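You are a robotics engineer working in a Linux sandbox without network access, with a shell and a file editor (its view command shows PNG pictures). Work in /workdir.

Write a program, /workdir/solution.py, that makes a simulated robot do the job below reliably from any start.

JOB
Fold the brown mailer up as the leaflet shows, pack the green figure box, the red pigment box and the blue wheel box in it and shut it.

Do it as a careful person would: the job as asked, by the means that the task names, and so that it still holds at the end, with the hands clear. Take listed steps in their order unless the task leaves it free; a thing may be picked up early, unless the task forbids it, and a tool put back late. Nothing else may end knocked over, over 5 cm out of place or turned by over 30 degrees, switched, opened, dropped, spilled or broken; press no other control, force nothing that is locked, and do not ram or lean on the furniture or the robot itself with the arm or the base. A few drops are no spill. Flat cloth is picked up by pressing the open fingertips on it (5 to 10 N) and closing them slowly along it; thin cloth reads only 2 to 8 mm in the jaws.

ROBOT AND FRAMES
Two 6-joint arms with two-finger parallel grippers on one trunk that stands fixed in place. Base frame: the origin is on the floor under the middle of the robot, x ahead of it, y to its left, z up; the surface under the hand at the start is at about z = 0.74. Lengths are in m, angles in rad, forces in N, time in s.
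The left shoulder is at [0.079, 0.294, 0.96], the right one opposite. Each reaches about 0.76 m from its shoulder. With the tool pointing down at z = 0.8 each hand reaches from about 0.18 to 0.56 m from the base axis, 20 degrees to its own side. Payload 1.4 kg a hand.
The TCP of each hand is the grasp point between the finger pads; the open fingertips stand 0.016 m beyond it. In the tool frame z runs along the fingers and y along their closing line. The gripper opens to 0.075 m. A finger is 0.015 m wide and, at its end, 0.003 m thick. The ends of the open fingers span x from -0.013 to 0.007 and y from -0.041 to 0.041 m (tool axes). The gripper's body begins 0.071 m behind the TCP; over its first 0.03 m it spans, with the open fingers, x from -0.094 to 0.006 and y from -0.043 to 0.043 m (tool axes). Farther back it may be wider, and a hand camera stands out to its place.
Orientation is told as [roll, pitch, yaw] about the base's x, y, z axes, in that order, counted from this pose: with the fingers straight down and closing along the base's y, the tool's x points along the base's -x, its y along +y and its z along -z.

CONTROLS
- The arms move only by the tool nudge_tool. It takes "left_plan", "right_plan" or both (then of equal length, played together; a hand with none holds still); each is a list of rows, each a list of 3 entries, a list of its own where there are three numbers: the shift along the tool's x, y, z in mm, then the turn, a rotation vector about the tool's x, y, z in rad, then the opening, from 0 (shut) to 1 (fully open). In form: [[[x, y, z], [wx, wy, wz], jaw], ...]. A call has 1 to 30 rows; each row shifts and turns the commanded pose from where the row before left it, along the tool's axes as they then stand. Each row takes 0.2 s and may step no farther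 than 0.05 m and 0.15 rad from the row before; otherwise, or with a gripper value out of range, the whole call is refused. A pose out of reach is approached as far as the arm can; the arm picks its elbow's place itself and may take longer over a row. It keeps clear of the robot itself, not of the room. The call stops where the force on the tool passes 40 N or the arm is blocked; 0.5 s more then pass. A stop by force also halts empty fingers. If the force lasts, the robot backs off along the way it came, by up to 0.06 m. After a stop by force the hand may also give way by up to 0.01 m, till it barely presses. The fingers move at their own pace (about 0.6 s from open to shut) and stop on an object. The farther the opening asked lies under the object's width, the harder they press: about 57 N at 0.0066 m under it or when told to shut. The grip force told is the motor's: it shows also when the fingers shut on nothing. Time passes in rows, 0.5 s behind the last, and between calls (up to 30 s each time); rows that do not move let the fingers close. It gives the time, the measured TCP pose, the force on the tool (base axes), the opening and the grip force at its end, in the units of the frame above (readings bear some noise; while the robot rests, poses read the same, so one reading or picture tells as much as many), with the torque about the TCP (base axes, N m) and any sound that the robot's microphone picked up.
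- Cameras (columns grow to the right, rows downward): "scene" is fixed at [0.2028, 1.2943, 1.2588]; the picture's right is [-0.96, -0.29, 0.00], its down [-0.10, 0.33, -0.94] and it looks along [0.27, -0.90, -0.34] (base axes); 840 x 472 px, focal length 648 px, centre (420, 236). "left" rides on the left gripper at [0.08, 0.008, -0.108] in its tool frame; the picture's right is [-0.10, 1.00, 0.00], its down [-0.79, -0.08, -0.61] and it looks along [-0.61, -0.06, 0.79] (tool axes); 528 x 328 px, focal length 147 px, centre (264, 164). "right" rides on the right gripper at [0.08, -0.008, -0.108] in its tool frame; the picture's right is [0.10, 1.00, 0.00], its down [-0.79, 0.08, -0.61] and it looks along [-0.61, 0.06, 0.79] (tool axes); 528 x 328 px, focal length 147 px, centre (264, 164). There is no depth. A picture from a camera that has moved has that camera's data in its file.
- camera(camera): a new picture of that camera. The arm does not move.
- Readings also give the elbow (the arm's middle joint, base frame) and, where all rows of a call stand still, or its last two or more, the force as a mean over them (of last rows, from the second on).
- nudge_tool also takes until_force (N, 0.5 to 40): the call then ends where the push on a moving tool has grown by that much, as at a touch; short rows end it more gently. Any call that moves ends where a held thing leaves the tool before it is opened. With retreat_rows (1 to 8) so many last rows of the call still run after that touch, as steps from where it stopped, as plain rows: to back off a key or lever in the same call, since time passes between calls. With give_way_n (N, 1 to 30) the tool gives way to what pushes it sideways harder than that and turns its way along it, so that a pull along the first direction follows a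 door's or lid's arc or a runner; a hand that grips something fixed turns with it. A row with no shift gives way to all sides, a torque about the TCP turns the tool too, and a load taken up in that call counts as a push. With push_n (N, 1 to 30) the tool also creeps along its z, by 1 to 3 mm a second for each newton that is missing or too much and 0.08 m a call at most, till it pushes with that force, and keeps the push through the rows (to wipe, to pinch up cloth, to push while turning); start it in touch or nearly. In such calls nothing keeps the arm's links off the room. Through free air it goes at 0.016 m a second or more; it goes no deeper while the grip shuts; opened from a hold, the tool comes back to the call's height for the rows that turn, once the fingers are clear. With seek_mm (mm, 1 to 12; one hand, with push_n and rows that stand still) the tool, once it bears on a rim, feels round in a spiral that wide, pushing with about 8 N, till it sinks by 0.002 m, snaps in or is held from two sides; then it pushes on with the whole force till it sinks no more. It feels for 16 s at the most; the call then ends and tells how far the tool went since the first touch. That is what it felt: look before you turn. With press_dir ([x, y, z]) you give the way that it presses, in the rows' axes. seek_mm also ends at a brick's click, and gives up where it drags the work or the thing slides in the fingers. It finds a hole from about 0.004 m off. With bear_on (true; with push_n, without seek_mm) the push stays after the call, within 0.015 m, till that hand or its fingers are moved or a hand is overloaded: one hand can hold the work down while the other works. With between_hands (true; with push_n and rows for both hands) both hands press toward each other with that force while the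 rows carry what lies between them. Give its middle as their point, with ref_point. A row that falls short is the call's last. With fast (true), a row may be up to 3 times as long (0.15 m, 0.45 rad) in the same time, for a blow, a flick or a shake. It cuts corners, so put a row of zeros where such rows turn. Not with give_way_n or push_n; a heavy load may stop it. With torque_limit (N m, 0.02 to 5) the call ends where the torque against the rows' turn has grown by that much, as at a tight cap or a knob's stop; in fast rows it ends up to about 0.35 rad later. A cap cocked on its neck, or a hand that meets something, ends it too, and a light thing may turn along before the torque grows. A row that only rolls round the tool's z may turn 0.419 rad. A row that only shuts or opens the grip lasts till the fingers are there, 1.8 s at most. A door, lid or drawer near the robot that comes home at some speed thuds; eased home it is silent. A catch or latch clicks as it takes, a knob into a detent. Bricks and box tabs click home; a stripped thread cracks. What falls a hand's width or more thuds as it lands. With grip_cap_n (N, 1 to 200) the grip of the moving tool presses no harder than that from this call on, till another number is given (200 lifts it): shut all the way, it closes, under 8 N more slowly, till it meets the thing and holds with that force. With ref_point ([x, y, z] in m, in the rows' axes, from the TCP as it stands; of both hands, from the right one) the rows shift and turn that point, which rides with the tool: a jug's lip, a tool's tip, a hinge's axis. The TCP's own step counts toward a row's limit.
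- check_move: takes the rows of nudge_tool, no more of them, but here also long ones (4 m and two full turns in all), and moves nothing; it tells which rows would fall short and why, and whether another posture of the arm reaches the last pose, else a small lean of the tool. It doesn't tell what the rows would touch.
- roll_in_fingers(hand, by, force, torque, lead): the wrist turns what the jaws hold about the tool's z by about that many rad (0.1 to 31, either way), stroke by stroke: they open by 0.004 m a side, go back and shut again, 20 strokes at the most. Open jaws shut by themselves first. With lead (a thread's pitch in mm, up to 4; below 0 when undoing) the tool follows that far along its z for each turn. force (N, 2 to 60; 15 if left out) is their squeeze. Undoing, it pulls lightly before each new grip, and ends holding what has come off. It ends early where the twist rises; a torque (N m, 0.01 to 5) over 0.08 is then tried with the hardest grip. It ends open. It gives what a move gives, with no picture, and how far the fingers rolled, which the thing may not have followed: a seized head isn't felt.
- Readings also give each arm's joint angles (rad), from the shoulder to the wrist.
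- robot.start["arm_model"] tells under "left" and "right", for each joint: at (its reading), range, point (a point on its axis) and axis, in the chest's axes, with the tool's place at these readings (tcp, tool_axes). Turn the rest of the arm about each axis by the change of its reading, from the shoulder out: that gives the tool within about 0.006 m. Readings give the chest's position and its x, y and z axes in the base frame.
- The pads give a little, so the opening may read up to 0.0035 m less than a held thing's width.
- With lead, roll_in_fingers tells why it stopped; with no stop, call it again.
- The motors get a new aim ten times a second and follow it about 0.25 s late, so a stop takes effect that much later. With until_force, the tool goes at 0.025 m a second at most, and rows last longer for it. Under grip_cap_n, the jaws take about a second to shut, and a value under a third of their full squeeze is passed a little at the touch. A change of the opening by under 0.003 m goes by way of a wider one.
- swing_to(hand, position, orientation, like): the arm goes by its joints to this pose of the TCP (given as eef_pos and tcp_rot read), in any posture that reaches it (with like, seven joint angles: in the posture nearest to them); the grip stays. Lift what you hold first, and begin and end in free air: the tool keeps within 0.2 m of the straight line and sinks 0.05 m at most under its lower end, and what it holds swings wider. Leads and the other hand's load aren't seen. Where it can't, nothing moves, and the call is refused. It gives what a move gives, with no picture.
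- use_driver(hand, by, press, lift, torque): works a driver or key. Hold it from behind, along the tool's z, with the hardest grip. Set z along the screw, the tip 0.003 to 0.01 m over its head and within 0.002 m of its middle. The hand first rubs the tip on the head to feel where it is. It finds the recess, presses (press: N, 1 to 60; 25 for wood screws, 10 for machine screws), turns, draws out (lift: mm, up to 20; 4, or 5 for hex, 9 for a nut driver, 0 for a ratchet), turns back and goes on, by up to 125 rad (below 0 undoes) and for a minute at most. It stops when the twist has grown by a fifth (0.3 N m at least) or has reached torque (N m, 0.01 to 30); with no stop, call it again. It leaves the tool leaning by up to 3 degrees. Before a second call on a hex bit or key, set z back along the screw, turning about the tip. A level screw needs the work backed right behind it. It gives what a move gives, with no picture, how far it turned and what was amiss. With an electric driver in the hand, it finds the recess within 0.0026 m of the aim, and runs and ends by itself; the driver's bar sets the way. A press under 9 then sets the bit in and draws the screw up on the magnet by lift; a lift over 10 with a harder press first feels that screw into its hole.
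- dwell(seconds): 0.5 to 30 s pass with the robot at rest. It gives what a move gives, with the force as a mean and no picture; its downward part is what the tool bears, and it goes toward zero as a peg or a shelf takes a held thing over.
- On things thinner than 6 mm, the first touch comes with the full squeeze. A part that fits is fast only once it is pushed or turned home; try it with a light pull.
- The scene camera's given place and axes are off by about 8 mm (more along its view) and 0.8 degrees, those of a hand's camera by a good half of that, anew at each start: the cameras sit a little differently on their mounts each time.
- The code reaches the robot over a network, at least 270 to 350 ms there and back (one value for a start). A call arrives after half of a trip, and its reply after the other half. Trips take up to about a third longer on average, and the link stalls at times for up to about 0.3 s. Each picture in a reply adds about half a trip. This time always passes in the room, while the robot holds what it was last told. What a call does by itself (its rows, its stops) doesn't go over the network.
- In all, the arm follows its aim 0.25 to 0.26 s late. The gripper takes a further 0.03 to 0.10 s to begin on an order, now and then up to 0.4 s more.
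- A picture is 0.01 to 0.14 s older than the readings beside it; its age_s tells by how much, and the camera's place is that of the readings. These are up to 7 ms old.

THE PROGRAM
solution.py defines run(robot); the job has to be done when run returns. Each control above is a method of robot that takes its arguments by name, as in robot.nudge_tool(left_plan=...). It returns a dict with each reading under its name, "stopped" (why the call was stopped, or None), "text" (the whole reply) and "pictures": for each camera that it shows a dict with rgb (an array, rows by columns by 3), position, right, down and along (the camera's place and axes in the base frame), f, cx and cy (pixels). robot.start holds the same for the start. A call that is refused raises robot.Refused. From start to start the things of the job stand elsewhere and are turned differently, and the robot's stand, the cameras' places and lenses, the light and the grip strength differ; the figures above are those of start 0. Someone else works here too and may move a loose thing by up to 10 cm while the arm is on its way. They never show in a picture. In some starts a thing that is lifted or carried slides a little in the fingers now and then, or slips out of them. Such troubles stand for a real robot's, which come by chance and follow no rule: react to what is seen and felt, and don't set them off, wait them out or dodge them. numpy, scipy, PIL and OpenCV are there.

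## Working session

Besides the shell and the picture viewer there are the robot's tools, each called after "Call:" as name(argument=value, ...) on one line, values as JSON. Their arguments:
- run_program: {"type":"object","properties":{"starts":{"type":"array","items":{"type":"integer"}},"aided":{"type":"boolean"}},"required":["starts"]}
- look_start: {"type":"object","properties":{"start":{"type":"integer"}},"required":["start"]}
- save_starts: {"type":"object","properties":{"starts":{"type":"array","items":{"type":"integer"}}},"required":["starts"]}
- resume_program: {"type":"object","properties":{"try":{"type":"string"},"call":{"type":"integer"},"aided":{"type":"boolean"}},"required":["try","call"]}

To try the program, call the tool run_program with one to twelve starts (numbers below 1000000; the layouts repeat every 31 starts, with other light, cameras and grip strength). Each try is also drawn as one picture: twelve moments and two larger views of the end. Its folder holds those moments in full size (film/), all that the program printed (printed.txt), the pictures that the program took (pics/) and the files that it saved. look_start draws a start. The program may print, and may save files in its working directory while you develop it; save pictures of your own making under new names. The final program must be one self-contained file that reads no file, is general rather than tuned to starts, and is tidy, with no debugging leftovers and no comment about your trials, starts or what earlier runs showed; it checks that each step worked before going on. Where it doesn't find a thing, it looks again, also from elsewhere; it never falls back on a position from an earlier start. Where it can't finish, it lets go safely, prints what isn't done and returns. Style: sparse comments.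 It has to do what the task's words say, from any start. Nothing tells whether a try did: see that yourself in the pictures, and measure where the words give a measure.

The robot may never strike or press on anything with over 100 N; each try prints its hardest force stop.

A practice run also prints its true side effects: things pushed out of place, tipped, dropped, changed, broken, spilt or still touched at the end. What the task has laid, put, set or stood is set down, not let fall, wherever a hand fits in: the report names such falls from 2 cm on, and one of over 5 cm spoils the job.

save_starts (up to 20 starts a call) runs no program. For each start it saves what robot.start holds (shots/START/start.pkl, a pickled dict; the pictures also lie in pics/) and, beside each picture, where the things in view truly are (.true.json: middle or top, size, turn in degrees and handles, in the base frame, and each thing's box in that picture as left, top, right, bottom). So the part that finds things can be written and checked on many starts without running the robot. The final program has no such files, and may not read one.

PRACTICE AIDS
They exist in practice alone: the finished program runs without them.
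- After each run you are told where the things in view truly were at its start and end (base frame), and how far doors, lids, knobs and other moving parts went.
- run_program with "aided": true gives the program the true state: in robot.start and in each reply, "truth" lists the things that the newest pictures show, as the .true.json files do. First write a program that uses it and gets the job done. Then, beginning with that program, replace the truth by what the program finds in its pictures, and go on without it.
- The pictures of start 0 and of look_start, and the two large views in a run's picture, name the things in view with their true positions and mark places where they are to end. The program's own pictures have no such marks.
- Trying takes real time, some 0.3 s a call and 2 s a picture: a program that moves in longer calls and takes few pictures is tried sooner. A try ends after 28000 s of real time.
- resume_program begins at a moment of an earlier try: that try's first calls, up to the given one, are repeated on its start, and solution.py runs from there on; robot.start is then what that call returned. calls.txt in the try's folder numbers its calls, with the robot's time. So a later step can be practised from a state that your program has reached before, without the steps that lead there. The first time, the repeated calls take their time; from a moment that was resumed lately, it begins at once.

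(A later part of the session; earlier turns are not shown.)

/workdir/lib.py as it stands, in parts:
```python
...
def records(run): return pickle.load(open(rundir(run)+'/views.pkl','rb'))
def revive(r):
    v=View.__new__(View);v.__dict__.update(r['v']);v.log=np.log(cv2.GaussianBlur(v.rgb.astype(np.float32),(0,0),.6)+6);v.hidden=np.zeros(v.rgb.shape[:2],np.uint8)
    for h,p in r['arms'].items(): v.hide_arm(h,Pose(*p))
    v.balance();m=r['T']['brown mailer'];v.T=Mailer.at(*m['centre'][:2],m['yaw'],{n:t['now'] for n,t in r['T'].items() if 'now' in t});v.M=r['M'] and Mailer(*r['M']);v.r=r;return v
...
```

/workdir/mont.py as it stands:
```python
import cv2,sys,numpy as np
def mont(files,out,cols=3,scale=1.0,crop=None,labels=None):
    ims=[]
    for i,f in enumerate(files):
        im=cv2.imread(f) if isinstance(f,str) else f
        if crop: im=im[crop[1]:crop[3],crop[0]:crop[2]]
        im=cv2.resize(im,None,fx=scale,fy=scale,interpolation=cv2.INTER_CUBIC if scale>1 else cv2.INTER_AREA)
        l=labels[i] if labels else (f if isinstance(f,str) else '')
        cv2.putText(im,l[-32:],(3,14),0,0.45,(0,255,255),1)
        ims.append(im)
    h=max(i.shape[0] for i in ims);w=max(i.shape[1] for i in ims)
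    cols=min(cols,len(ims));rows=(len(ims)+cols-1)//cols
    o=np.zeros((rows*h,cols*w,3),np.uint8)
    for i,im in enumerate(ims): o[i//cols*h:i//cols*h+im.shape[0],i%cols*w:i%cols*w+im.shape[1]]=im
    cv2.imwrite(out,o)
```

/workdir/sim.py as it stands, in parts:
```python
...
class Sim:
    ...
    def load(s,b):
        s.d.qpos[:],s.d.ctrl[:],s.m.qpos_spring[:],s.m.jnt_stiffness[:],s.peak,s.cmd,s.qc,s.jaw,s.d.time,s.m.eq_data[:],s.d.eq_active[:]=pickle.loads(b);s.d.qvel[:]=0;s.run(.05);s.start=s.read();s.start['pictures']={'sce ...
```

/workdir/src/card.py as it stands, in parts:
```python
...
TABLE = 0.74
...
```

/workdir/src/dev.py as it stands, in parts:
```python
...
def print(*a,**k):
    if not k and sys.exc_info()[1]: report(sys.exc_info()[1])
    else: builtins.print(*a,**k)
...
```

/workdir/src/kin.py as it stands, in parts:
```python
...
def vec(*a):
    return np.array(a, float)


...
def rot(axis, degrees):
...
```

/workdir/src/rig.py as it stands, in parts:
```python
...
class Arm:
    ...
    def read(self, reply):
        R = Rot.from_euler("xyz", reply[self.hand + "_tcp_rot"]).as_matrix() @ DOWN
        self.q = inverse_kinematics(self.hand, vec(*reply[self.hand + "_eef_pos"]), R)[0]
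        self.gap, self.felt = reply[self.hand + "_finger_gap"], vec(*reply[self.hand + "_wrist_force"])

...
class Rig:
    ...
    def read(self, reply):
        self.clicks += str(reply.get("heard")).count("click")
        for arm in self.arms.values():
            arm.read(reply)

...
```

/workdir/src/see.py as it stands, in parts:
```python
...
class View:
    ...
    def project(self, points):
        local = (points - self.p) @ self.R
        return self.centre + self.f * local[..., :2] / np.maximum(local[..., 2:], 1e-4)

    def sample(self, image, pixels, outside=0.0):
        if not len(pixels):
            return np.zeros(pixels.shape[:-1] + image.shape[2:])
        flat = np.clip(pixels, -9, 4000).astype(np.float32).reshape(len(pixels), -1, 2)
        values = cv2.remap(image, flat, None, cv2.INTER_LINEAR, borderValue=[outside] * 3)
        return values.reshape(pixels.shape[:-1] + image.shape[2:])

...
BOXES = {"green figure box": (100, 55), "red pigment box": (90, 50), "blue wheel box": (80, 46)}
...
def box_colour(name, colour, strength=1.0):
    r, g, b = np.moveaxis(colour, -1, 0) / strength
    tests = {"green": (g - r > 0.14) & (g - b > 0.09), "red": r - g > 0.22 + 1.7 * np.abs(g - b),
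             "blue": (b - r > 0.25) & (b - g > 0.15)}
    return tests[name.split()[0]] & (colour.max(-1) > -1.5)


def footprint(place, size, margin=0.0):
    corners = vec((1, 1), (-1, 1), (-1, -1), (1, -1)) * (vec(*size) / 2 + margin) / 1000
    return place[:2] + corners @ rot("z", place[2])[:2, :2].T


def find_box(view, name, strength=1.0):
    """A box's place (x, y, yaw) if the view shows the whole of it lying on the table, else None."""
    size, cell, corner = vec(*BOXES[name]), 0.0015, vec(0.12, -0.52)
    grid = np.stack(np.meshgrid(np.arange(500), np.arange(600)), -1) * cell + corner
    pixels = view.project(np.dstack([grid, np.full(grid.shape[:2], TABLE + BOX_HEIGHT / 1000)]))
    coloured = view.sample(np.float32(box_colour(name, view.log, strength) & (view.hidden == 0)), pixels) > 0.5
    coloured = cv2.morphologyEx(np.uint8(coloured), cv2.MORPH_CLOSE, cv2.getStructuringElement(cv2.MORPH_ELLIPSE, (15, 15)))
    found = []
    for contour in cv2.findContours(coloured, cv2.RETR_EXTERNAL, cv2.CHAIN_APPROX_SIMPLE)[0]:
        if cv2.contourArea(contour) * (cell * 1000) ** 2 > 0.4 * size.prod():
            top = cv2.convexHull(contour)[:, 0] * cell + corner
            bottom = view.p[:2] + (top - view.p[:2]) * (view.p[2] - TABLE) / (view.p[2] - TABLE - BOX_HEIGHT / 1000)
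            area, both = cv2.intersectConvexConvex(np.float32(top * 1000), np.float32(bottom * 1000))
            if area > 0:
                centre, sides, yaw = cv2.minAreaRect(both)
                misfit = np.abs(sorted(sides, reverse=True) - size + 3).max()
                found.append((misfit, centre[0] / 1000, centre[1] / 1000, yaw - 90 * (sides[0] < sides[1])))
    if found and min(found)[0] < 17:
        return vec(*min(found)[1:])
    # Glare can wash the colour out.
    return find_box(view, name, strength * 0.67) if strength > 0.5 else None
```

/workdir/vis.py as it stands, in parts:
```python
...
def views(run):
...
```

```bash
cd /workdir && cat lib.py && cat src/dev.py && cat last.py && cat ed.py
```

```text
import sys;sys.path.insert(0,"/workdir")
for f in open('/workdir/parts').read().split(): exec(compile(open(f'/workdir/src/{f}.py').read(),f'/workdir/src/{f}.py','exec'))
import pickle,glob,time,top
from mont import mont
np.set_printoptions(suppress=True,linewidth=190,precision=1)
def draw(v,M,reach=3,sc=1):
    im=v.rgb[...,::-1].copy();im[v.hidden>0]=im[v.hidden>0]//2+np.uint8([60,0,0]);im=cv2.resize(im,None,fx=sc,fy=sc);F=M.frames()
    pa,fl,px,out,w=match_edges(v,F,reach)
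    for q,k in zip(v.project(carry(F,pa,fl)),w): cv2.circle(im,tuple(np.int32(((q+.5)*sc-.5)*8)),8,(0,255,0) if k else (0,0,255),-1,16,3)
    return im
class Shot:
    def __init__(s,n): s.start=top.start(n)
    def camera(s,camera): return s.start
def truecam(c,v,M):
    c.expect(M,.01,.01);c.fit([v],(30,20,12,8,5,3,3));return c.support
def rundir(run): return glob.glob(f'/workdir/runs/{run}*')[0]
def records(run): return pickle.load(open(rundir(run)+'/views.pkl','rb'))
def revive(r):
    v=View.__new__(View);v.__dict__.update(r['v']);v.log=np.log(cv2.GaussianBlur(v.rgb.astype(np.float32),(0,0),.6)+6);v.hidden=np.zeros(v.rgb.shape[:2],np.uint8)
    for h,p in r['arms'].items(): v.hide_arm(h,Pose(*p))
    v.balance();m=r['T']['brown mailer'];v.T=Mailer.at(*m['centre'][:2],m['yaw'],{n:t['now'] for n,t in r['T'].items() if 'now' in t});v.M=r['M'] and Mailer(*r['M']);v.r=r;return v
def judge(M,h,p,o=None,ign=()):
    """worst of margin*100 and clearances"""
    if p.margin(h)<0: return round(p.margin(h)*100)-20,'reach'
    d=clearances(h,p,M,o and arm_points(OTHER[h],o));d={k:v for k,v in d.items() if not any(i in k for i in ign)};d['reach']=p.margin(h)*100;k=min(d,key=d.get);return round(d[k]),(''.join(w[0] for w in k.split()) if ' ' in k else k)
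def observations(run,only=None):
    """(cell, views, args, kwargs, truth) for each observe call of a run; cell.picture replays"""
    R=records(run)
    for i,r in enumerate(R):
        if 'obs' in r and (not only or r['n'] in only):
            n,a,k,_=r['obs'];vs=[revive(x) for x in R[i-n+1:i+1]];c=Cell.__new__(Cell);c.errors,c.covariance,c.mailer=r['errors'],r['cov'].copy(),vs[0].M;c.picture={v.name:v for v in vs}.get
            k={**k,**({'options':[Mailer(**m) for m in k['options']]} if 'options' in k else {})};yield c,vs,a,k,vs[-1].T
def tilt(M): return np.degrees(np.arccos(min(1,M.axes[2,2])))
def ang(M): return ' '.join(f"{''.join(w[0] for w in n.split())}:{a:.0f}" for n,a in M.angles.items() if abs(a)>3)
PN='hand wrist motor fore f1 f2 f3 f4 palm stalk cam'.split()
def near(a,b,n=1):
    """closest parts of left pose a and right pose b"""
    return sorted((round((cdist(x,y).min()-r-s)*1e3),PN[i],PN[j]) for i,(x,r) in enumerate(arm_parts('left',a)) for j,(y,s) in enumerate(arm_parts('right',b)))[:n]
def commanded(h,p):
    A=Arm(h);A.aim=p;A.command=(p.tip,p.R);A.row_to(p);return Pose(A.command[0]+A.command[1]@TIP,A.command[1],p.jaw)
def state(run,m):
    st=pickle.loads(pickle.load(open(rundir(run)+'/marks.pkl','rb'))[m][1]);return Mailer(*st['M']),{h:Pose(*a['aim']) for h,a in st['arms'].items()}
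def top3(M,h,p,o=None,n=4):
    d=clearances(h,p,M,o and arm_points(OTHER[h],o));return ' '.join(f"{''.join(w[0] for w in k.split()) if ' ' in k else k[:3]}:{d[k]:.0f}" for k in sorted(d,key=d.get)[:n])+f' m{p.margin(h):.2f}'


import pickle, sys, time, traceback, base64
def fm(a,n=0): return ','.join(f'{x:.{n}f}' for x in a)
def short(n): return ''.join(w[0] for w in n.split())
class Spy:
    def __init__(s,robot):
        s.robot=robot;s.start=robot.start;s.Refused=robot.Refused;s.n=RESUME[0] if RESUME else 0;s.T={};s.at=dict.fromkeys(PANELS,-9);s.out=open('log.txt','w');s.marks={};s.views=[];s.calls=[];s.note(s.start);s.dry='hq' in robot.__dict__;s.cell=None;s.last={};s.quiet=0
    def note(s,r):
        s.seen=[]
        for t in r.get('truth') or []: n=t['name'].replace('brown mailer ','');s.T[n]=t;s.at[n]=s.n;s.seen.append(n)
        s.t=r.get('t',getattr(s,'t',0))
    def say(s,*a): print(*a,file=s.out,flush=True)
    def truth(s):
        if s.dry: b=s.robot.d.body('brown mailer');R=b.xmat.reshape(3,3).copy();return Mailer(b.xpos-R[:,2]*.0014,R,{n:t['now'] for n,t in s.T.items() if 'now' in t})
        m=s.T.get('brown mailer');return m and Mailer.at(*m['centre'][:2],m['yaw'],{n:t['now'] for n,t in s.T.items() if 'now' in t})
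    def changes(s):
        m=s.T.get('brown mailer');o=[]
        if not m: return ''
        now={short(n):vec(t['now']) for n,t in s.T.items() if 'now' in t};now['M']=vec(*vec(*m['centre'][:2])*1000,m['yaw'],m['tilt'])
        now.update({n[:3].upper():vec(*vec(*t['centre'])*1000,t['yaw'],t.get('tilt',0)) for n,t in s.T.items() if n in BOXES})
            if np.abs(v-s.last.get(k,0)).max()>1.9: s.last[k]=v;o.append(k+':'+fm(v))
        return ' '.join(o)
    def __getattr__(s,k):
        def call(**kw):
            r=getattr(s.robot,k)(**kw);s.n+=1;s.note(r)
            if k!='camera':
                s.calls.append((s.n,{k:v for k,v in r.items() if k!='pictures'},{h:tuple(a.aim) for h,a in s.cell.arms.items()}))
                for l in r['text'].split('\n'):
                    if not l.startswith(('t:','left_','right_','chest','left joints','right joints','stops so far')) and 'as was asked' not in l: s.say(' TXT',l[:200])
            return r
        return call
def say(*a): spy.say(*a)
def mark(name):
    c=spy.cell;M=c.mailer
    st=dict(cell={k:v for k,v in c.__dict__.items() if k not in('robot','arms','mailer','picked_at')},M=M and (M.origin,M.axes,M.angles),arms={h:{**a.__dict__,'aim':tuple(a.aim)} for h,a in c.arms.items()},T=spy.T)
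    spy.marks[name]=(spy.n,pickle.dumps(st));say('==',name,spy.n,f't{spy.t}')
    if spy.dry: pickle.dump((spy.robot.state(),spy.marks[name]),open(name+'.mark','wb'))
def digest(tag):
    T=spy.truth() or spy.cell.mailer
    if T: now={short(n):a for n,a in T.angles.items()};say('##',tag,fm(T.place*[1e3,1e3,1]),*[f'{k}:{a:.0f}' for k,a in now.items() if abs(a-spy.seen_angles.get(k,0))>3]);spy.seen_angles=now
def chain(c,first=0,last=99,tries=4):
    globals()['ATTEMPTS']=tries
    for i,(_,s) in list(enumerate(STEPS))[first:last]:
        ok=attempt(c,_,s);digest(i)
        if not ok: return say('## FAILED')
        mark(str(i+1))
import builtins
def print(*a,**k):
    if not k and sys.exc_info()[1]: report(sys.exc_info()[1])
    else: builtins.print(*a,**k)
def report(e):
    say('TROUBLE',spy.n,str(e)[:90],*[f.name for f in traceback.extract_tb(e.__traceback__) if f.name not in('move','wrapped')][2:]);digest('t')
def marked(name):
    f=globals()[name]
    def wrapped(c,*a,**k):
        tag=name+''.join(x[0] for x in a if isinstance(x,str))
        while tag in spy.marks: tag+='+'
        mark(tag);return f(c,*a,**k)
    globals()[name]=wrapped
for _n in 'hold_back fold_ear raise_side hook_front roll_side take_stock hold_tuck bend_tuck'.split(): marked(_n)
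Spy.seen_angles={}
def where():
    f=sys._getframe(2)
    while f.f_code.co_name in('travel','rest','move'): f=f.f_back
    return f.f_code.co_name[:12]
_move=Rig.move
def move(c,goals,*a,**k):
    tr=sys._getframe(1).f_code.co_name=='travel'
    if SPLIT and not tr and where() in SPLIT and any(isinstance(g,list) for g in goals.values()):
        G={h:g if isinstance(g,list) else [g] for h,g in goals.items()}
        for i in range(max(map(len,G.values()))): move(c,{h:g[min(i,len(g)-1)] for h,g in G.items()},*a,**k)
        return
    try: _move(c,goals,*a,**k)
    finally:
        ch=spy.changes();M=c.mailer
        if M and (ch or not tr and not spy.quiet):
            say(where(),*[f"{h[0].upper()}{fm((a.pose.tip-M.origin)@M.axes*1000)} e{fm((a.pose.tip-a.aim.tip)@M.axes*1000)} F{fm(a.felt@M.axes)}"+(f" g{a.gap*1000:.2g}" if a.gap>.0003 else '') for h,a in c.arms.items() if h in goals],ch)
Rig.move=move
_picture=Cell.picture
def picture(c,name):
    if spy.dry: spy.camera(camera=name);return None
    v=_picture(c,name);M=c.mailer
    spy.views.append(dict(locked=set(c.locked),n=spy.n,fn=where(),T=dict(spy.T),seen=spy.seen,errors=c.errors,cov=c.covariance.copy(),M=M and (M.origin,M.axes,M.angles),v={**{k:x for k,x in v.__dict__.items() if k not in('log','hidden')}},arms={h:tuple(a.pose) for h,a in c.arms.items()}));return v
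Cell.picture=picture
def dry_patches():
    G=globals()
    def fit(c,*a,**k): c.mailer=spy.truth();c.support=1;return 1
    Cell.fit=fit;Cell.scan=lambda *a,**k:None;G['find_blank']=lambda v:spy.truth();G['find_box']=lambda v,n,floor=0:vec(*spy.T[n]['centre'][:2],spy.T[n]['yaw'])
def check(c):
    T=spy.truth()
    if T and not spy.dry: say(' est-true',fm((c.mailer.place-T.place)*[1e3,1e3,1],1),*[f'{short(n)}{c.mailer.angles.get(n,0)-a:+.0f}' for n,a in T.angles.items() if abs(c.mailer.angles.get(n,0)-a)>5 and spy.at[n]>spy.n-3],f's{c.support:.2f}')
_observe=Cell.observe;CHEAT=0
def observe(c,cams,*a,**k):
    _observe(c,cams,*a,**k);check(c)
    if not spy.dry: spy.views[-1]['obs']=(len(cams),a,{n:[m.__dict__ for m in x] if n=='options' else x for n,x in k.items()},where())
    if CHEAT and spy.truth(): c.mailer=c.mailer.folded({n:x for n,x in spy.truth().angles.items() if abs(x-c.mailer.angles.get(n,0))>8 and spy.at[n]>spy.n-len(cams)})
    return c.mailer
Cell.observe=observe
job=globals().get('run')
def run(robot):
    global spy
    spy=Spy(robot);c=spy.cell=Cell(spy)
    if spy.dry: dry_patches()
    st=getattr(robot,'botstate',None) if spy.dry else RESUME and base64.b64decode(RESUME[1])
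    if st:
        st=pickle.loads(st);c.mailer=st['M'] and Mailer(*st['M']);spy.T={**st['T'],**spy.T};c.__dict__.update(st['cell'])
        for h,a in st['arms'].items(): c.arms[h].__dict__.update({**a,'aim':Pose(*a['aim'])})
        for h,a in st.get('aims',{}).items(): c.arms[h].row_to(Pose(*a))
    elif spy.dry: c.mailer=spy.truth()
    say('start',spy.changes())
    try: main(c)
    except (Trouble,robot.Refused) as e: say('TROUBLE',str(e)[:150],[f.name+':'+str(f.lineno) for f in traceback.extract_tb(e.__traceback__)][1:-2])
    except Exception: say(repr(sys.exc_info()[1]),[f.name+':'+str(f.lineno) for f in traceback.extract_tb(sys.exc_info()[2])][1:])
    mark('end');pickle.dump(spy.marks,open('marks.pkl','wb'))
    if not spy.dry: pickle.dump(spy.views,open('views.pkl','wb'));pickle.dump(spy.calls,open('calls.pkl','wb'))
import sys,glob,os
from mont import *
import argparse
ap=argparse.ArgumentParser();ap.add_argument('-r',default='');ap.add_argument('-c',default='scene');ap.add_argument('-s',type=float,default=1);ap.add_argument('-n',type=int,default=3);ap.add_argument('-crop',default='');ap.add_argument('-i',default='1:');ap.add_argument('-q',action='store_true');ap.add_argument('-o',default='a')
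a=ap.parse_args()
d=sorted(glob.glob(f'runs/{a.r}*'),key=lambda p:int(p.split('/')[1].split('_')[0]))[-1];print(d)
if not a.q and os.path.exists(d+'/log.txt'): print(open(d+'/log.txt').read())
fs=sorted(glob.glob(f'{d}/film/*.png')) if a.c=='film' else sorted(glob.glob(f'{d}/pics/*{a.c}.png'),key=lambda p:int(os.path.basename(p).split('_')[0]))
fs=eval(f'fs[{a.i}]') if ':' in a.i else [fs[int(i)] for i in a.i.split(',')]
mont(fs,f'v/{a.o}.png',a.n,a.s,eval(a.crop) if a.crop else None,labels=[os.path.basename(f) for f in fs])
import re
def sub(f,a,b):
    s=open(f).read();assert s.count(a)==1,(s.count(a),a);open(f,'w').write(s.replace(a,b))
def fn(f,name,text):
    """replace (or append) a top-level function"""
    s=open(f).read();m=re.search(rf'^def {name}\(.*?(?=^\S|\Z)',s[0:],re.S|re.M) if f'def {name}(' in s else None
    if m:
        i=m.start();j=re.search(r'\n\n\n(?=\S)|\Z',s[i:]).start()+i;s=s[:i]+text.strip('\n')+(s[j:] or '\n') if text else s[:i]+s[j+3:]
    else: s=s.rstrip('\n')+'\n\n\n'+text.strip('\n')+'\n'
    open(f,'w').write(s)
def put(f,text):
    for t in re.split(r'\n\n\n(?=def )',text.strip('\n')): fn(f,re.match(r'def (\w+)',t)[1],t)
```

```bash
cd /workdir && cat src/rig.py src/pack.py src/steps.py
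```

```text
STIFFNESS = vec(80, 80, 80, 13, 13, 13)
PLAY = vec(0.003, 0.012, 0.007, 0.006, 0.006, 0.0045)
FLEX = vec(0, 0.0007, 0.0018, 0.006, 0, 0)
OTHER = {"left": "right", "right": "left"}
REST = {hand: Pose(vec(0.36, 0.04 + 0.26 * SIDE[hand], 0.98), rot("z", -35 * SIDE[hand]) @ DOWN) for hand in HANDS}


class Trouble(Exception):
    """A step did not go as planned."""


def weight_torques(hand, q):
    p, R, joints, axes = forward_kinematics(hand, q)
    masses = [(1.3, (joints[1] + joints[2]) / 2, 2), (1.0, (joints[2] + joints[3]) / 2, 3),
              (0.45, joints[4] + SIDE[hand] * axes[4] * 0.05, 4), (0.4, joints[4], 5),
              (0.6, joints[4] + R[:, 2] * 0.075, 6), (0.08, p + R @ vec(0.06, 0, -0.11), 6)]
    return sum(-9.8 * mass * np.cross(axes, at - joints)[:, 2] * (np.arange(6) < count) for mass, at, count in masses)


class Arm:
    """One arm's aim, its last command and the offsets of its joints."""

    def __init__(self, hand):
        self.hand, self.offsets, self.play, self.torques = hand, np.zeros(6), np.zeros(6), np.zeros(6)
        self.q = self.gap = self.felt = self.aim = self.command = self.anchored = None

    def read(self, reply):
        R = Rot.from_euler("xyz", reply[self.hand + "_tcp_rot"]).as_matrix() @ DOWN
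        self.q = inverse_kinematics(self.hand, vec(*reply[self.hand + "_eef_pos"]), R)[0]
        self.gap, self.felt = reply[self.hand + "_finger_gap"], vec(*reply[self.hand + "_wrist_force"])

    def skew(self, q):
        """True joint angles less the readings."""
        return self.offsets + FLEX * (weight_torques(self.hand, q) - self.torques)

    @property
    def pose(self):
        return Pose.of(self.hand, self.q + self.skew(self.q), min(self.gap / 0.075, 1.0))

    def recalibrate(self, offsets):
        self.aim = Pose.of(self.hand, self.aim.joints(self.hand) + offsets - self.offsets, self.aim.jaw)
        self.offsets = offsets

    def relax(self):
        self.torques, self.play = np.zeros(6), np.zeros(6)
        self.aim = self.pose.but(jaw=self.aim.jaw) if self.aim else self.pose
        self.command, self.anchored = forward_kinematics(self.hand, self.q)[:2], False

    def row_to(self, pose):
        """The row that takes the soft joints to this pose and lets them exert its load."""
        q = pose.joints(self.hand)
        _, _, joints, axes = forward_kinematics(self.hand, q)
        self.torques = np.cross(axes, pose.tip - joints) @ pose.force + axes @ pose.moment
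        self.play = np.clip(self.play + 2 * (q - self.aim.joints(self.hand)), -PLAY, PLAY)
        (p, R), self.aim = self.command, pose
        self.command = forward_kinematics(self.hand, q - self.skew(q) + self.play + self.torques / STIFFNESS)[:2]
        return [((self.command[0] - p) @ R * 1000).tolist(), turn_between(R, self.command[1]).tolist(), float(np.clip(pose.jaw, 0, 1))]

    def retrace(self, before, poses, fell_short):
        """A call ends at a row that is out of reach, and unlike a stop it leaves the loads commanded."""
        self.aim, self.command, self.play = before
        for pose in poses[:-1]:
            self.row_to(pose)
        self.row_to(self.aim.toward(poses[-1], 0.5 if fell_short else 1))
        self.anchored = self.anchored and not fell_short
        if fell_short and np.linalg.norm(self.aim.force) < 0.5:
            self.relax()


def rows_between(hand, a, b, step):
    """Near full stretch a short way swings the elbow far, and the tool strays unless that is done slowly."""
    load = np.linalg.norm(b.force - a.force) / 60 + np.linalg.norm(b.moment - a.moment) / 13
    elbow = abs(b.joints(hand)[2] - a.joints(hand)[2]) / max(0.06, step / 400)
    return int(max(np.linalg.norm(b.tip - a.tip) * 1000 / step, (np.linalg.norm(turn_between(a.R, b.R)) + 2 * load) / 0.115, elbow)) + 1


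class Rig:
    """Both arms, moved in true coordinates."""

    def __init__(self, robot):
        self.robot, self.arms, self.clicks = robot, {hand: Arm(hand) for hand in HANDS}, 0
        self.read(robot.start)
        for arm in self.arms.values():
            arm.relax()

    def read(self, reply):
        self.clicks += str(reply.get("heard")).count("click")
        for arm in self.arms.values():
            arm.read(reply)

    def anchor(self, hand):
        """Gives the present command as an absolute one, since rows are only relative. Needs free air."""
        arm = self.arms[hand]
        if not arm.anchored:
            p, R = arm.command
            orientation = Rot.from_matrix(R @ DOWN).as_euler("xyz")
            self.read(self.robot.swing_to(hand=hand, position=p.tolist(), orientation=orientation.tolist()))
            arm.anchored = True

    def move(self, goals, step=30, patience=3, **options):
        """Takes each named hand through its poses, in step with the other, by at most step mm a row."""
        goals = {hand: poses if isinstance(poses, list) else [poses] for hand, poses in goals.items()}
        paths = {hand: [self.arms[hand].aim] for hand in goals}
        for i in range(max(map(len, goals.values()))):
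            legs = {hand: (paths[hand][-1], poses[min(i, len(poses) - 1)]) for hand, poses in goals.items()}
            count = max(rows_between(hand, a, b, step) for hand, (a, b) in legs.items())
            for hand, (a, b) in legs.items():
                paths[hand] += [a.toward(b, (k + 1) / count) for k in range(count)]
        for hand, path in paths.items():
            if min(pose.margin(hand) for pose in path[1:]) < min(0.03, path[0].margin(hand) - 0.01):
                raise Trouble(f"a pose is out of the {hand} arm's reach")
        for i in range(1, max(map(len, paths.values())), 30):
            before = {hand: (arm.aim, arm.command, arm.play) for hand, arm in self.arms.items()}
            plans = {hand + "_plan": [self.arms[hand].row_to(pose) for pose in path[i:i + 30]] for hand, path in paths.items()}
            reply = self.robot.nudge_tool(**plans, **options)
            self.read(reply)
            if reply["stopped"]:
                aims = {hand: arm.aim for hand, arm in self.arms.items()}
                for arm in self.arms.values():
                    arm.relax()
                # Card that gives way between the jaws stops a call too; the callers check their holds themselves.
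                loose = re.search(r"row (\d+).*left the tool", str(reply["stopped"]))
                if not (loose and patience):
                    raise Trouble(reply["stopped"])
                left = {hand: path[i + int(loose[1]):] or path[-1:] for hand, path in paths.items()}
                return self.move({**aims, **left}, step, patience - 1, **options)
            short = re.search(r"out of reach.*?row (\d+)", reply["text"])
            if short:
                done = i + int(short[1])
                for hand, path in paths.items():
                    self.arms[hand].retrace(before[hand], path[i:done], hand + " hand out of reach" in reply["text"])
                if patience:
                    left = {hand: path[done + (len(path) - done) // patience:] or path[-1:] for hand, path in paths.items()}
                    return self.move(left, step, patience - 1, **options)
                if any(np.linalg.norm(self.arms[hand].pose.tip - path[-1].tip) > 0.02 for hand, path in paths.items()):
                    raise Trouble("an arm fell short")
                return

    def travel(self, hand, goal, mailer):
        """Goes to the goal by the roomiest of a few ways round the mailer and the other arm."""
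        start, other = self.arms[hand].aim.raised(0), arm_points(OTHER[hand], self.arms[OTHER[hand]].aim)

        def room(pose):
            found = clearances(hand, pose, mailer, other)
            return {**found, "table": found["table"] - 18, "trunk": 4 * (found["trunk"] - 24)}

        def spare(pose):
            """Room beyond what is asked, which is less near an end of the way that is tight itself."""
            if pose.margin(hand) < 0.04:
                return -1000
            return min(gap - min(20, *(gaps[name] - 2 + 200 * (name in PANELS) * np.linalg.norm(pose.tip - tip) for tip, gaps in ends))
                       for name, gap in room(pose).items())

        def by_joints(stops):
            path = []
            for a, b in zip(stops, stops[1:]):
                qa, qb = a.joints(hand), b.joints(hand)
                shares = np.linspace(0, 1, int(max(rows_between(hand, a, b, 24), np.abs(qb - qa).max() / 0.1) * 1.1) + 2)[1:]
                path += [Pose.of(hand, qa + (qb - qa) * k, a.jaw + (b.jaw - a.jaw) * k) for k in shares]
            return path

        elbow = forward_kinematics(hand, goal.joints(hand))[2][2]
        if elbow[1] < RIGHT_BOUND + 0.03:
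            raise Trouble("the elbow would meet the room's wall")
        ends, best = [(pose.tip, room(pose)) for pose in (start, goal)], (-np.inf, [goal])
        for stops in ([], [start.backed(40), goal.backed(40)], [start.raised(50), goal.raised(50)],
                      [start.backed(60), goal.raised(60)], [start.raised(60), goal.backed(60)],
                      [start.raised(110), goal.raised(110)], [start.backed(90), goal.backed(90)],
                      [start.backed(70), REST[hand], goal.backed(70)], [start.raised(90), REST[hand], goal.raised(90)]):
            if best[0] < 0 and all(pose.margin(hand) > 0.04 for pose in stops + [goal]):
                path = by_joints([start] + stops + [goal])
                best = max(best, (min(map(spare, path)), path), key=lambda way: way[0])
        self.move({hand: best[1]}, step=42)
        self.anchor(hand)


PACKING_PLACE = vec(0.412, -0.02, -112)


def over_tray(mailer, u, v, z, tilt, jaw):
    return box_grip(vec(*mailer.point(u, v, 0)[:2], mailer.place[2] + 180), tilt, jaw).raised(z)


def lies_in_tray(cell, name):
    cell.travel("right", over_tray(cell.mailer, -25, -10, 100, 10, 1.0), cell.mailer)
    view = cell.picture("right")
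    spots = np.array([cell.mailer.point(u, v, 35) for u in range(-90, 91, 4) for v in range(-56, 57, 4)])
    return box_colour(name, view.sample(view.log, view.project(spots))).sum() * 16 > 0.2 * np.prod(BOXES[name])


def pack_box(cell, name, floor):
    """Carries a box round the lid and sets it down in the middle of the tray, floor mm above the table."""
    tilt = pick_box(cell, name, locate_boxes(cell, [name])[name], (10, 20, 30))
    jaw = cell.arms["right"].aim.jaw
    cell.travel("right", over_tray(cell.mailer, 225, 40, 65, tilt, jaw), cell.mailer)
    if holds_box(cell, name):
        cell.move({"right": [over_tray(cell.mailer, u, -10, 92, tilt, jaw) for u in (170, 15)]}, step=24)
    if holds_box(cell, name):
        # The box may hide too much of the tray for a new measurement; then the last one stands.
        with suppress(Trouble):
            cell.observe(["right", "left", "scene"])
        down = over_tray(cell.mailer, 15, -2, floor, tilt, jaw)
        free = down.but(jaw=(BOXES[name][1] + 7) / 75)
        cell.move({"right": [down.raised(90 - floor), down, down.pressing(2), free, free, free, free.raised(100 - floor)]}, step=10)


def pack_boxes(cell):
    rest(cell)
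    hold_side(cell, "left", PACKING_PLACE)
    release(cell, "left", 70)
    rest(cell, ["left"])
    look_from_side(cell, "right", {})
    for name in BOXES:
        for _ in range(3):
            if name not in cell.packed and not lies_in_tray(cell, name):
                pack_box(cell, name, 3 + BOX_HEIGHT * len(cell.packed))
            elif name not in cell.packed:
                cell.packed.append(name)
        if name not in cell.packed:
            raise Trouble(f"the {name} is not in the tray")


STEPS = (("find the mailer", survey), ("move the boxes aside", clear_boxes), ("slide the mailer into reach", place_blank),
         ("fold the back wall up", fold_back_wall), ("fold the front wall up", fold_front_wall),
         ("fold and lock the right side", build_right_side), ("fold and lock the left side", build_left_side),
         ("pack the boxes", pack_boxes), ("fold the lid's wings and tuck flap", fold_lid_flaps), ("shut the lid", shut_lid))
CREASE_SPANS = {"back wall": (0, 95), "front wall": (0, 88), "lid": (-55, 92), "tuck flap": (-15, 100), "outer wall": (0, 90),
                "inner wall": (0, 100), "wall top": (0, 90), "front ear": (-30, 110), "back ear": (-30, 110), "lid wing": (0, 100)}
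ATTEMPTS = 4


def put_box_back(cell):
    arm, down = cell.arms["right"], cell.picked_at
    if down is not None and abs(arm.aim.jaw - down.jaw) < 1e-6 and arm.pose.jaw > down.jaw + 0.04:
        cell.travel("right", down.raised(50), cell.mailer)
        cell.move({"right": [down] * 2 + [down.but(jaw=1.0)] * 2}, step=12)


def let_go(cell):
    """Frees both hands, a holding one last, and brings them to rest."""
    with suppress(Trouble, cell.robot.Refused):
        put_box_back(cell)
    for hand in sorted(HANDS, key=lambda hand: hand in cell.holds):
        arm = cell.arms[hand]
        with suppress(Trouble, cell.robot.Refused):
            release(cell, hand, 60, min(1.0, arm.pose.jaw + 0.4) if arm.gap > 0.001 else 0.0)
        with suppress(Trouble, cell.robot.Refused):
            rest(cell, [hand])
    cell.holds.clear()


def take_stock(cell):
    """Measures the mailer's place and every crease that can still move."""
    rest(cell)
    mailer = cell.mailer = Mailer.at(*cell.mailer.place, cell.mailer.angles)
    spans = {name: span for name in PANELS for kind, span in CREASE_SPANS.items() if name.endswith(kind) and name not in cell.locked}
    sprung = [mailer.folded({"back wall": wall, "lid": lid}) for wall, lid in ((0, 0), (5, 45), (60, -30)) if not cell.locked]
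    cell.observe(["scene", "left", "right"], {name: span for name, span in spans.items() if name in CREASE_SPANS},
                 mm=15, degrees=8, options=[mailer] + sprung)
    squared = Mailer.at(*np.clip(cell.mailer.place, (0.4, -0.1, -105), (0.5, 0.15, -75)))
    for hand in HANDS:
        cell.travel(hand, above_side(squared, hand), cell.mailer)
        cell.observe([hand, "scene"], {name: span for name, span in spans.items() if name.startswith(hand)}, mm=10)
        rest(cell, [hand])


def attempt(cell, task, step):
    for count in range(ATTEMPTS):
        try:
            if count and step not in (survey, clear_boxes, place_blank):
                take_stock(cell)
            step(cell)
            return True
        except (Trouble, cell.robot.Refused) as trouble:
            print(f"Could not {task}: {trouble}")
            let_go(cell)
    return False


def run(robot):
    cell = Cell(robot)
    for number, (task, step) in enumerate(STEPS):
        if not attempt(cell, task, step):
            print("Not done: " + "; ".join(task for task, _ in STEPS[number:]))
            return
    print("The mailer is folded, packed and shut.")
```

```bash
cd /workdir && cat > t1.py <<'E'
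exec(open('lib.py').read())
R=records('137_start157')
ims=[]
for r in R:
    if r['fn'].startswith(('locate_box','pick_box')) and r['n']<80:
        v=revive(r)
        o=[]
        for n in BOXES:
            p=find_box(v,n);t=r['T'][n]['centre']
            o.append('-' if p is None else f"{n[:3]} {p[0]:.3f},{p[1]:.3f} e{np.linalg.norm(p[:2]-t[:2])*1000:.0f}")
            if p is not None and np.linalg.norm(p[:2]-t[:2])>0.03 and len(ims)<2:
                im=v.rgb[...,::-1].copy();c=footprint(p,BOXES[n]);cv2.polylines(im,[np.int32(v.project(np.column_stack([c,np.full(4,TABLE+.016)])))],True,(0,255,0));ims.append(cv2.resize(im,(700,430)))
        print(r['n'],r['fn'],v.name,o)
cv2.imwrite('v/a.png',np.hstack(ims))
E
python t1.py
```

```text
34 locate_boxes right ['gre 0.626,-0.165 e14', '-', '-']
35 locate_boxes scene ['gre 0.626,-0.165 e14', '-', 'blu 0.419,-0.132 e12']
37 locate_boxes right ['gre 0.628,-0.162 e10', 'red 0.434,-0.226 e13', 'blu 0.419,-0.129 e11']
39 pick_box right ['-', 'red 0.432,-0.228 e17', '-']
44 locate_boxes right ['gre 0.625,-0.163 e12', '-', '-']
45 locate_boxes scene ['gre 0.626,-0.165 e14', '-', 'blu 0.419,-0.131 e12']
47 locate_boxes right ['gre 0.628,-0.161 e9', 'red 0.358,-0.324 e13', 'blu 0.419,-0.129 e11']
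49 pick_box right ['-', 'red 0.360,-0.324 e12', 'blu 0.418,-0.131 e13']
54 locate_boxes right ['gre 0.626,-0.163 e11', '-', '-']
55 locate_boxes scene ['gre 0.626,-0.165 e14', '-', 'blu 0.188,0.041 e455']
57 locate_boxes right ['gre 0.628,-0.163 e11', 'red 0.358,-0.324 e13', 'blu 0.463,-0.325 e12']
62 locate_boxes right ['gre 0.489,-0.197 e12', '-', '-']
64 pick_box right ['gre 0.489,-0.200 e15', 'red 0.361,-0.324 e11', '-']
69 locate_boxes right ['-', '-', '-']
70 locate_boxes scene ['-', '-', '-']
72 locate_boxes right ['gre 0.482,-0.333 e21', 'red 0.359,-0.324 e12', '-']
73 locate_boxes scene ['-', '-', 'blu 0.192,0.031 e445']
```

View /workdir/v/a.png

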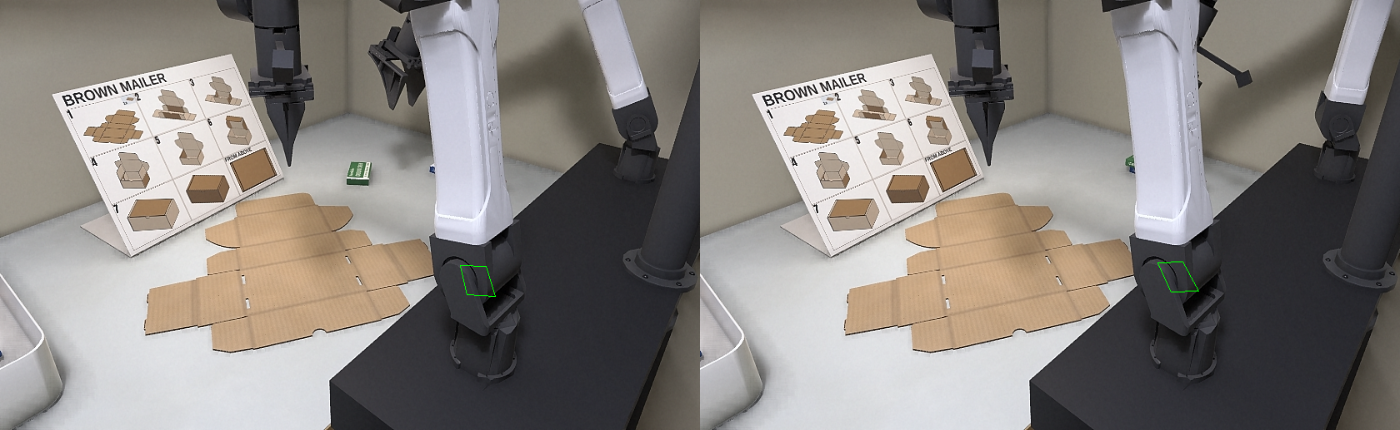

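```bash
cd /workdir && nproc && cat > t2.py <<'E'
exec(open('lib.py').read())
import multiprocessing as mp,os
cv2.setNumThreads(1)
src=open('src/see.py').read();i=src.index('def find_box');s=src[i:].replace('def find_box','def fb').replace("return find_box(view, name, strength * 0.67) if strength > 0.5 else None","return None").replace("return vec(*min(found)[1:])","return vec(*min(found))")
exec(s)
def job(d):
    out=[]
    try: R=pickle.load(open(d+'/views.pkl','rb'))
    except Exception: return out
    for r in R:
        if r['fn'].startswith(('locate_box','pick_box')) and all(n in r['T'] for n in BOXES):
            if '157' in d and r['n']>80: break
            v=revive(r)
            for n in BOXES:
                for k,st in enumerate((1,.67,.45)):
                    p=fb(v,n,st)
                    if p is not None:
                        t=r['T'][n]['centre'];e=np.linalg.norm(p[1:3]-t[:2])*1000
                        pts=np.array([[*(p[1:3]+vec(a*BOXES[n][0],b*BOXES[n][1])/1000@rot('z',p[3])[:2,:2].T),TABLE+.016] for a in np.linspace(-.45,.45,15) for b in np.linspace(-.45,.45,9)])
                        col=v.sample(v.log,v.project(pts));m=box_colour(n,col,st)
                        out.append((os.path.basename(d),r['n'],v.name,n[:3],k,round(e),round(p[0]),round(float(np.median(col[m].max(-1))),2) if m.any() else 9,round(m.mean(),2),p[1:3].round(2).tolist()));break
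                else: out.append((os.path.basename(d),r['n'],v.name,n[:3],-1,0,0,0,0,0))
    return out
ds=sorted(glob.glob('runs/137_*')+glob.glob('runs/127_*')+glob.glob('runs/134_*')+glob.glob('runs/11[0-9]_*'))
with mp.Pool(4) as P: res=sum(P.map(job,ds),[])
pickle.dump(res,open('t2.pkl','wb'))
from collections import Counter
print(len(ds),sorted(Counter((r[2],r[3],r[4],r[5]>30) for r in res).items()))
for r in res:
    if r[5]>30 or r[4]>0: print(r)
E
time python t2.py 2>&1 | cut -c1-1500 | head -90
```

```text
2
39 [(('right', 'blu', -1, False), 174), (('right', 'blu', 0, False), 326), (('right', 'blu', 1, False), 17), (('right', 'blu', 1, True), 1), (('right', 'blu', 2, False), 1), (('right', 'blu', 2, True), 1), (('right', 'gre', -1, False), 317), (('right', 'gre', 0, False), 159), (('right', 'gre', 1, False), 39), (('right', 'gre', 2, False), 5), (('right', 'red', -1, False), 307), (('right', 'red', 0, False), 200), (('right', 'red', 0, True), 2), (('right', 'red', 1, False), 5), (('right', 'red', 2, False), 4), (('right', 'red', 2, True), 2), (('scene', 'blu', -1, False), 47), (('scene', 'blu', 0, False), 135), (('scene', 'blu', 1, False), 4), (('scene', 'blu', 2, True), 2), (('scene', 'gre', -1, False), 75), (('scene', 'gre', 0, False), 65), (('scene', 'gre', 1, False), 47), (('scene', 'gre', 2, False), 1), (('scene', 'red', -1, False), 54), (('scene', 'red', 0, False), 122), (('scene', 'red', 0, True), 1), (('scene', 'red', 1, False), 5), (('scene', 'red', 2, False), 6)]
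('119_start116', 42, 'scene', 'gre', 1, 9, 5, -0.28, np.float64(0.47), [0.36, -0.33])
('119_start116', 50, 'scene', 'gre', 1, 9, 5, -0.27, np.float64(0.5), [0.36, -0.33])
('119_start116', 62, 'scene', 'gre', 1, 9, 5, -0.29, np.float64(0.5), [0.36, -0.33])
('119_start116', 376, 'scene', 'gre', 2, 10, 14, -0.51, np.float64(0.69), [0.35, -0.32])
('119_start116', 378, 'right', 'red', 0, 31, 15, -0.03, np.float64(0.7), [0.48, -0.32])
('119_start116', 393, 'right', 'blu', 1, 32, 10, -0.49, np.float64(0.78), [0.56, -0.31])
('119_start116', 395, 'right', 'blu', 1, 27, 6, -0.1, np.float64(0.84), [0.56, -0.32])
('119_start117', 43, 'scene', 'gre', 1, 5, 15, -0.45, np.float64(0.7), [0.33, -0.32])
('119_start117', 51, 'scene', 'gre', 1, 5, 15, -0.46, np.float64(0.7), [0.33, -0.32])
('119_start117', 56, 'scene', 'gre', 1, 4, 14, -0.44, np.float64(0.67), [0.33, -0.32])
('119_start117', 64, 'scene', 'gre', 1, 4, 15, -0.44, np.float64(0.69), [0.33, -0.32])
('119_start117', 345, 'scene', 'gre', 1, 7, 16, -0.62, np.float64(0.68), [0.33, -0.32])
('119_start118', 35, 'scene', 'gre', 1, 7, 4, -0.27, np.float64(0.49), [0.29, -0.29])
('119_start118', 43, 'scene', 'gre', 1, 9, 5, -0.32, np.float64(0.44), [0.31, -0.33])
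('119_start118', 51, 'scene', 'gre', 1, 10, 5, -0.34, np.float64(0.41), [0.31, -0.33])
('119_start118', 59, 'scene', 'gre', 1, 9, 6, -0.32, np.float64(0.43), [0.32, -0.33])
('119_start118', 365, 'scene', 'gre', 1, 11, 3, -0.5, np.float64(0.44), [0.31, -0.33])
('119_start118', 396, 'right', 'red', 2, 24, 12, -0.03, np.float64(0.4), [0.44, -0.01])
('119_start119', 359, 'scene', 'red', 0, 49, 14, -0.07, np.float64(0.67), [0.43, -0.06])
('119_start120', 59, 'scene', 'gre', 1, 13, 11, -0.4, np.float64(0.7), [0.51, -0.31])
('119_start121', 35, 'scene', 'gre', 1, 13, 6, -0.31, np.float64(0.59), [0.31, -0.24])
('119_start121', 39, 'right', 'red', 2, 300, 14, -0.94, np.float64(0.15), [0.21, -0.03])
('119_start121', 45, 'scene', 'gre', 1, 15, 3, -0.35, np.float64(0.44), [0.31, -0.33])
('119_start121', 53, 'scene', 'gre', 1, 15, 2, -0.36, np.float64(0.42), [0.31, -0.33])
('119_start121', 61, 'scene', 'gre', 1, 15, 2, -0.4, np.float64(0.38), [0.31, -0.33])
('119_start121', 381, 'right', 'gre', 1, 1, 15, -0.33, np.float64(0.42), [0.42, -0.02])
('127_start133', 45, 'right', 'red', 2, 25, 16, 0.04, np.float64(0.48), [0.57, -0.07])
('127_start133', 51, 'scene', 'gre', 1, 13, 3, -0.28, np.float64(0.41), [0.46, -0.33])
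('127_start133', 59, 'scene', 'gre', 1, 13, 3, -0.28, np.float64(0.43), [0.46, -0.33])
('127_start133', 389, 'right', 'gre', 2, 17, 14, -0.42, np.float64(0.39), [0.43, -0.02])
('127_start134', 55, 'scene', 'red', 1, 13, 17, -0.05, np.float64(0.54), [0.47, -0.33])
('127_start134', 65, 'scene', 'red', 1, 14, 14, -0.06, np.float64(0.61), [0.47, -0.33])
('127_start134', 384, 'scene', 'red', 2, 18, 14, -0.27, np.float64(0.61), [0.48, -0.32])
('127_start134', 402, 'scene', 'red', 2, 16, 14, -0.28, np.float64(0.61), [0.48, -0.32])
('127_start134', 418, 'right', 'blu', 2, 34, 16, -0.01, np.float64(0.47), [0.57, -0.3])
('127_start135', 34, 'right', 'blu', 1, 8, 3, 0.06, np.float64(0.39), [0.46, -0.14])
('127_start135', 42, 'right', 'blu', 1, 10, 3, 0.05, np.float64(0.37), [0.46, -0.14])
('127_start135', 52, 'right', 'blu', 1, 10, 4, 0.06, np.float64(0.66), [0.5, -0.17])
('127_start135', 346, 'scene', 'red', 2, 25, 15, -0.16, np.float64(0.44), [0.48, -0.39])
('127_start135', 373, 'scene', 'red', 1, 20, 3, -0.08, np.float64(0.67), [0.34, -0.22])
('127_start136', 45, 'right', 'gre', 1, 7, 16, -0.41, np.float64(0.69), [0.32, -0.32])
('127_start136', 53, 'right', 'gre', 1, 12, 15, -0.37, np.float64(0.74), [0.31, -0.31])
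('127_start137', 42, 'right', 'gre', 1, 7, 16, -0.71, np.float64(0.67), [0.63, -0.32])
('127_start137', 43, 'scene', 'gre', 1, 6, 13, -0.58, np.float64(0.66), [0.63, -0.32])
('127_start137', 343, 'right', 'gre', 1, 8, 16, -0.6, np.float64(0.68), [0.63, -0.32])
('127_start137', 349, 'right', 'gre', 1, 9, 13, -0.63, np.float64(0.7), [0.63, -0.32])
('127_start137', 361, 'right', 'gre', 1, 9, 15, -0.64, np.float64(0.68), [0.62, -0.32])
('127_start137', 367, 'right', 'gre', 1, 10, 15, -0.59, np.float64(0.65), [0.62, -0.32])
('127_start137', 379, 'right', 'gre', 1, 9, 15, -0.66, np.float64(0.7), [0.62, -0.32])
('127_start137', 385, 'right', 'gre', 1, 10, 14, -0.63, np.float64(0.7), [0.62, -0.32])
('127_start137', 391, 'right', 'gre', 1, 9, 16, -0.62, np.float64(0.67), [0.62, -0.32])
('127_start137', 428, 'right', 'gre', 1, 6, 13, -0.66, np.float64(0.67), [0.62, -0.32])
('127_start137', 434, 'right', 'gre', 1, 10, 16, -0.59, np.float64(0.63), [0.62, -0.32])
('127_start137', 440, 'right', 'gre', 1, 8, 16, -0.66, np.float64(0.69), [0.62, -0.32])
('127_start137', 446, 'right', 'gre', 1, 9, 16, -0.59, np.float64(0.65), [0.62, -0.32])
('127_start137', 452, 'right', 'gre', 1, 9, 15, -0.63, np.float64(0.64), [0.62, -0.32])
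('127_start137', 458, 'right', 'gre', 1, 9, 16, -0.63, np.float64(0.66), [0.63, -0.32])
('127_start137', 464, 'right', 'gre', 1, 8, 12, -0.65, np.float64(0.67), [0.63, -0.32])
('127_start137', 470, 'right', 'gre', 1, 8, 13, -0.68, np.float64(0.7), [0.63, -0.32])
('127_start137', 476, 'right', 'gre', 1, 9, 15, -0.66, np.float64(0.66), [0.62, -0.32])
('127_start137', 513, 'right', 'gre', 1, 6, 13, -0.68, np.float64(0.7), [0.63, -0.32])
('127_start137', 519, 'right', 'gre', 1, 9, 16, -0.65, np.float64(0.69), [0.63, -0.32])
('127_start137', 525, 'right', 'gre', 1, 7, 10, -0.67, np.float64(0.7), [0.62, -0.32])
('127_start137', 531, 'right', 'gre', 1, 8, 16, -0.63, np.float64(0.69), [0.62, -0.32])
('127_start137', 537, 'right', 'gre', 1, 9, 15, -0.61, np.float64(0.64), [0.62, -0.32])
('127_start137', 543, 'right', 'gre', 1, 10, 15, -0.67, np.float64(0.64), [0.62, -0.32])
('127_start137', 549, 'right', 'gre', 1, 7, 13, -0.68, np.float64(0.67), [0.62, -0.32])
('127_start137', 598, 'right', 'gre', 1, 7, 16, -0.6, np.float64(0.68), [0.62, -0.32])
('127_start137', 634, 'right', 'gre', 1, 8, 12, -0.65, np.float64(0.69), [0.62, -0.32])
('127_start137', 646, 'right', 'gre', 1, 7, 10, -0.67, np.float64(0.68), [0.62, -0.32])
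('127_start138', 34, 'right', 'red', 1, 9, 8, 0.16, np.float64(0.63), [0.51, -0.13])
('127_start138', 36, 'right', 'red', 2, 7, 6, 0.1, np.float64(0.53), [0.51, -0.13])
('127_start138', 41, 'right', 'red', 1, 7, 7, 0.16, np.float64(0.62), [0.51, -0.13])
('127_start138', 41, 'right', 'blu', 1, 10, 13, -0.27, np.float64(0.73), [0.72, -0.24])
('127_start138', 42, 'scene', 'gre', 1, 8, 6, -0.36, np.float64(0.42), [0.36, -0.32])
('127_start138', 49, 'right', 'blu', 1, 7, 10, -0.25, np.float64(0.73), [0.72, -0.25])
('127_start138', 50, 'scene', 'gre', 1, 8, 6, -0.35, np.float64(0.42), [0.36, -0.32])
('127_start138', 64, 'scene', 'gre', 1, 8, 6, -0.37, np.float64(0.41), [0.36, -0.32])
('127_start138', 72, 'scene', 'gre', 1, 8, 6, -0.37, np.float64(0.43), [0.36, -0.32])
('127_start138', 72, 'scene', 'blu', 1, 4, 3, -0.48, np.float64(0.74), [0.58, -0.32])
('127_start138', 436, 'right', 'blu', 1, 5, 12, -0.38, np.float64(0.79), [0.58, -0.32])
('127_start139', 37, 'right', 'gre', 1, 15, 11, -0.93, np.float64(0.25), [0.31, -0.23])
('127_start139', 43, 'scene', 'gre', 1, 14, 11, -0.42, np.float64(0.73), [0.33, -0.33])
('127_start139', 51, 'scene', 'gre', 1, 14, 11, -0.47, np.float64(0.71), [0.33, -0.33])
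('127_start139', 372, 'scene', 'gre', 1, 12, 13, -0.47, np.float64(0.64), [0.32, -0.32])
('127_start139', 390, 'right', 'blu', 2, 18, 6, -0.3, np.float64(0.81), [0.57, -0.32])
('127_start140', 51, 'scene', 'gre', 1, 9, 6, -0.34, np.float64(0.56), [0.41, -0.33])
('127_start140', 55, 'right', 'blu', 1, 6, 1, 0.2, np.float64(0.46), [0.5, -0.11])
('127_start140', 372, 'scene', 'gre', 1, 6, 5, -0.54, np.float64(0.51), [0.41, -0.33])
real	2m13.057s
user	3m20.689s
sys	0m49.622s
```

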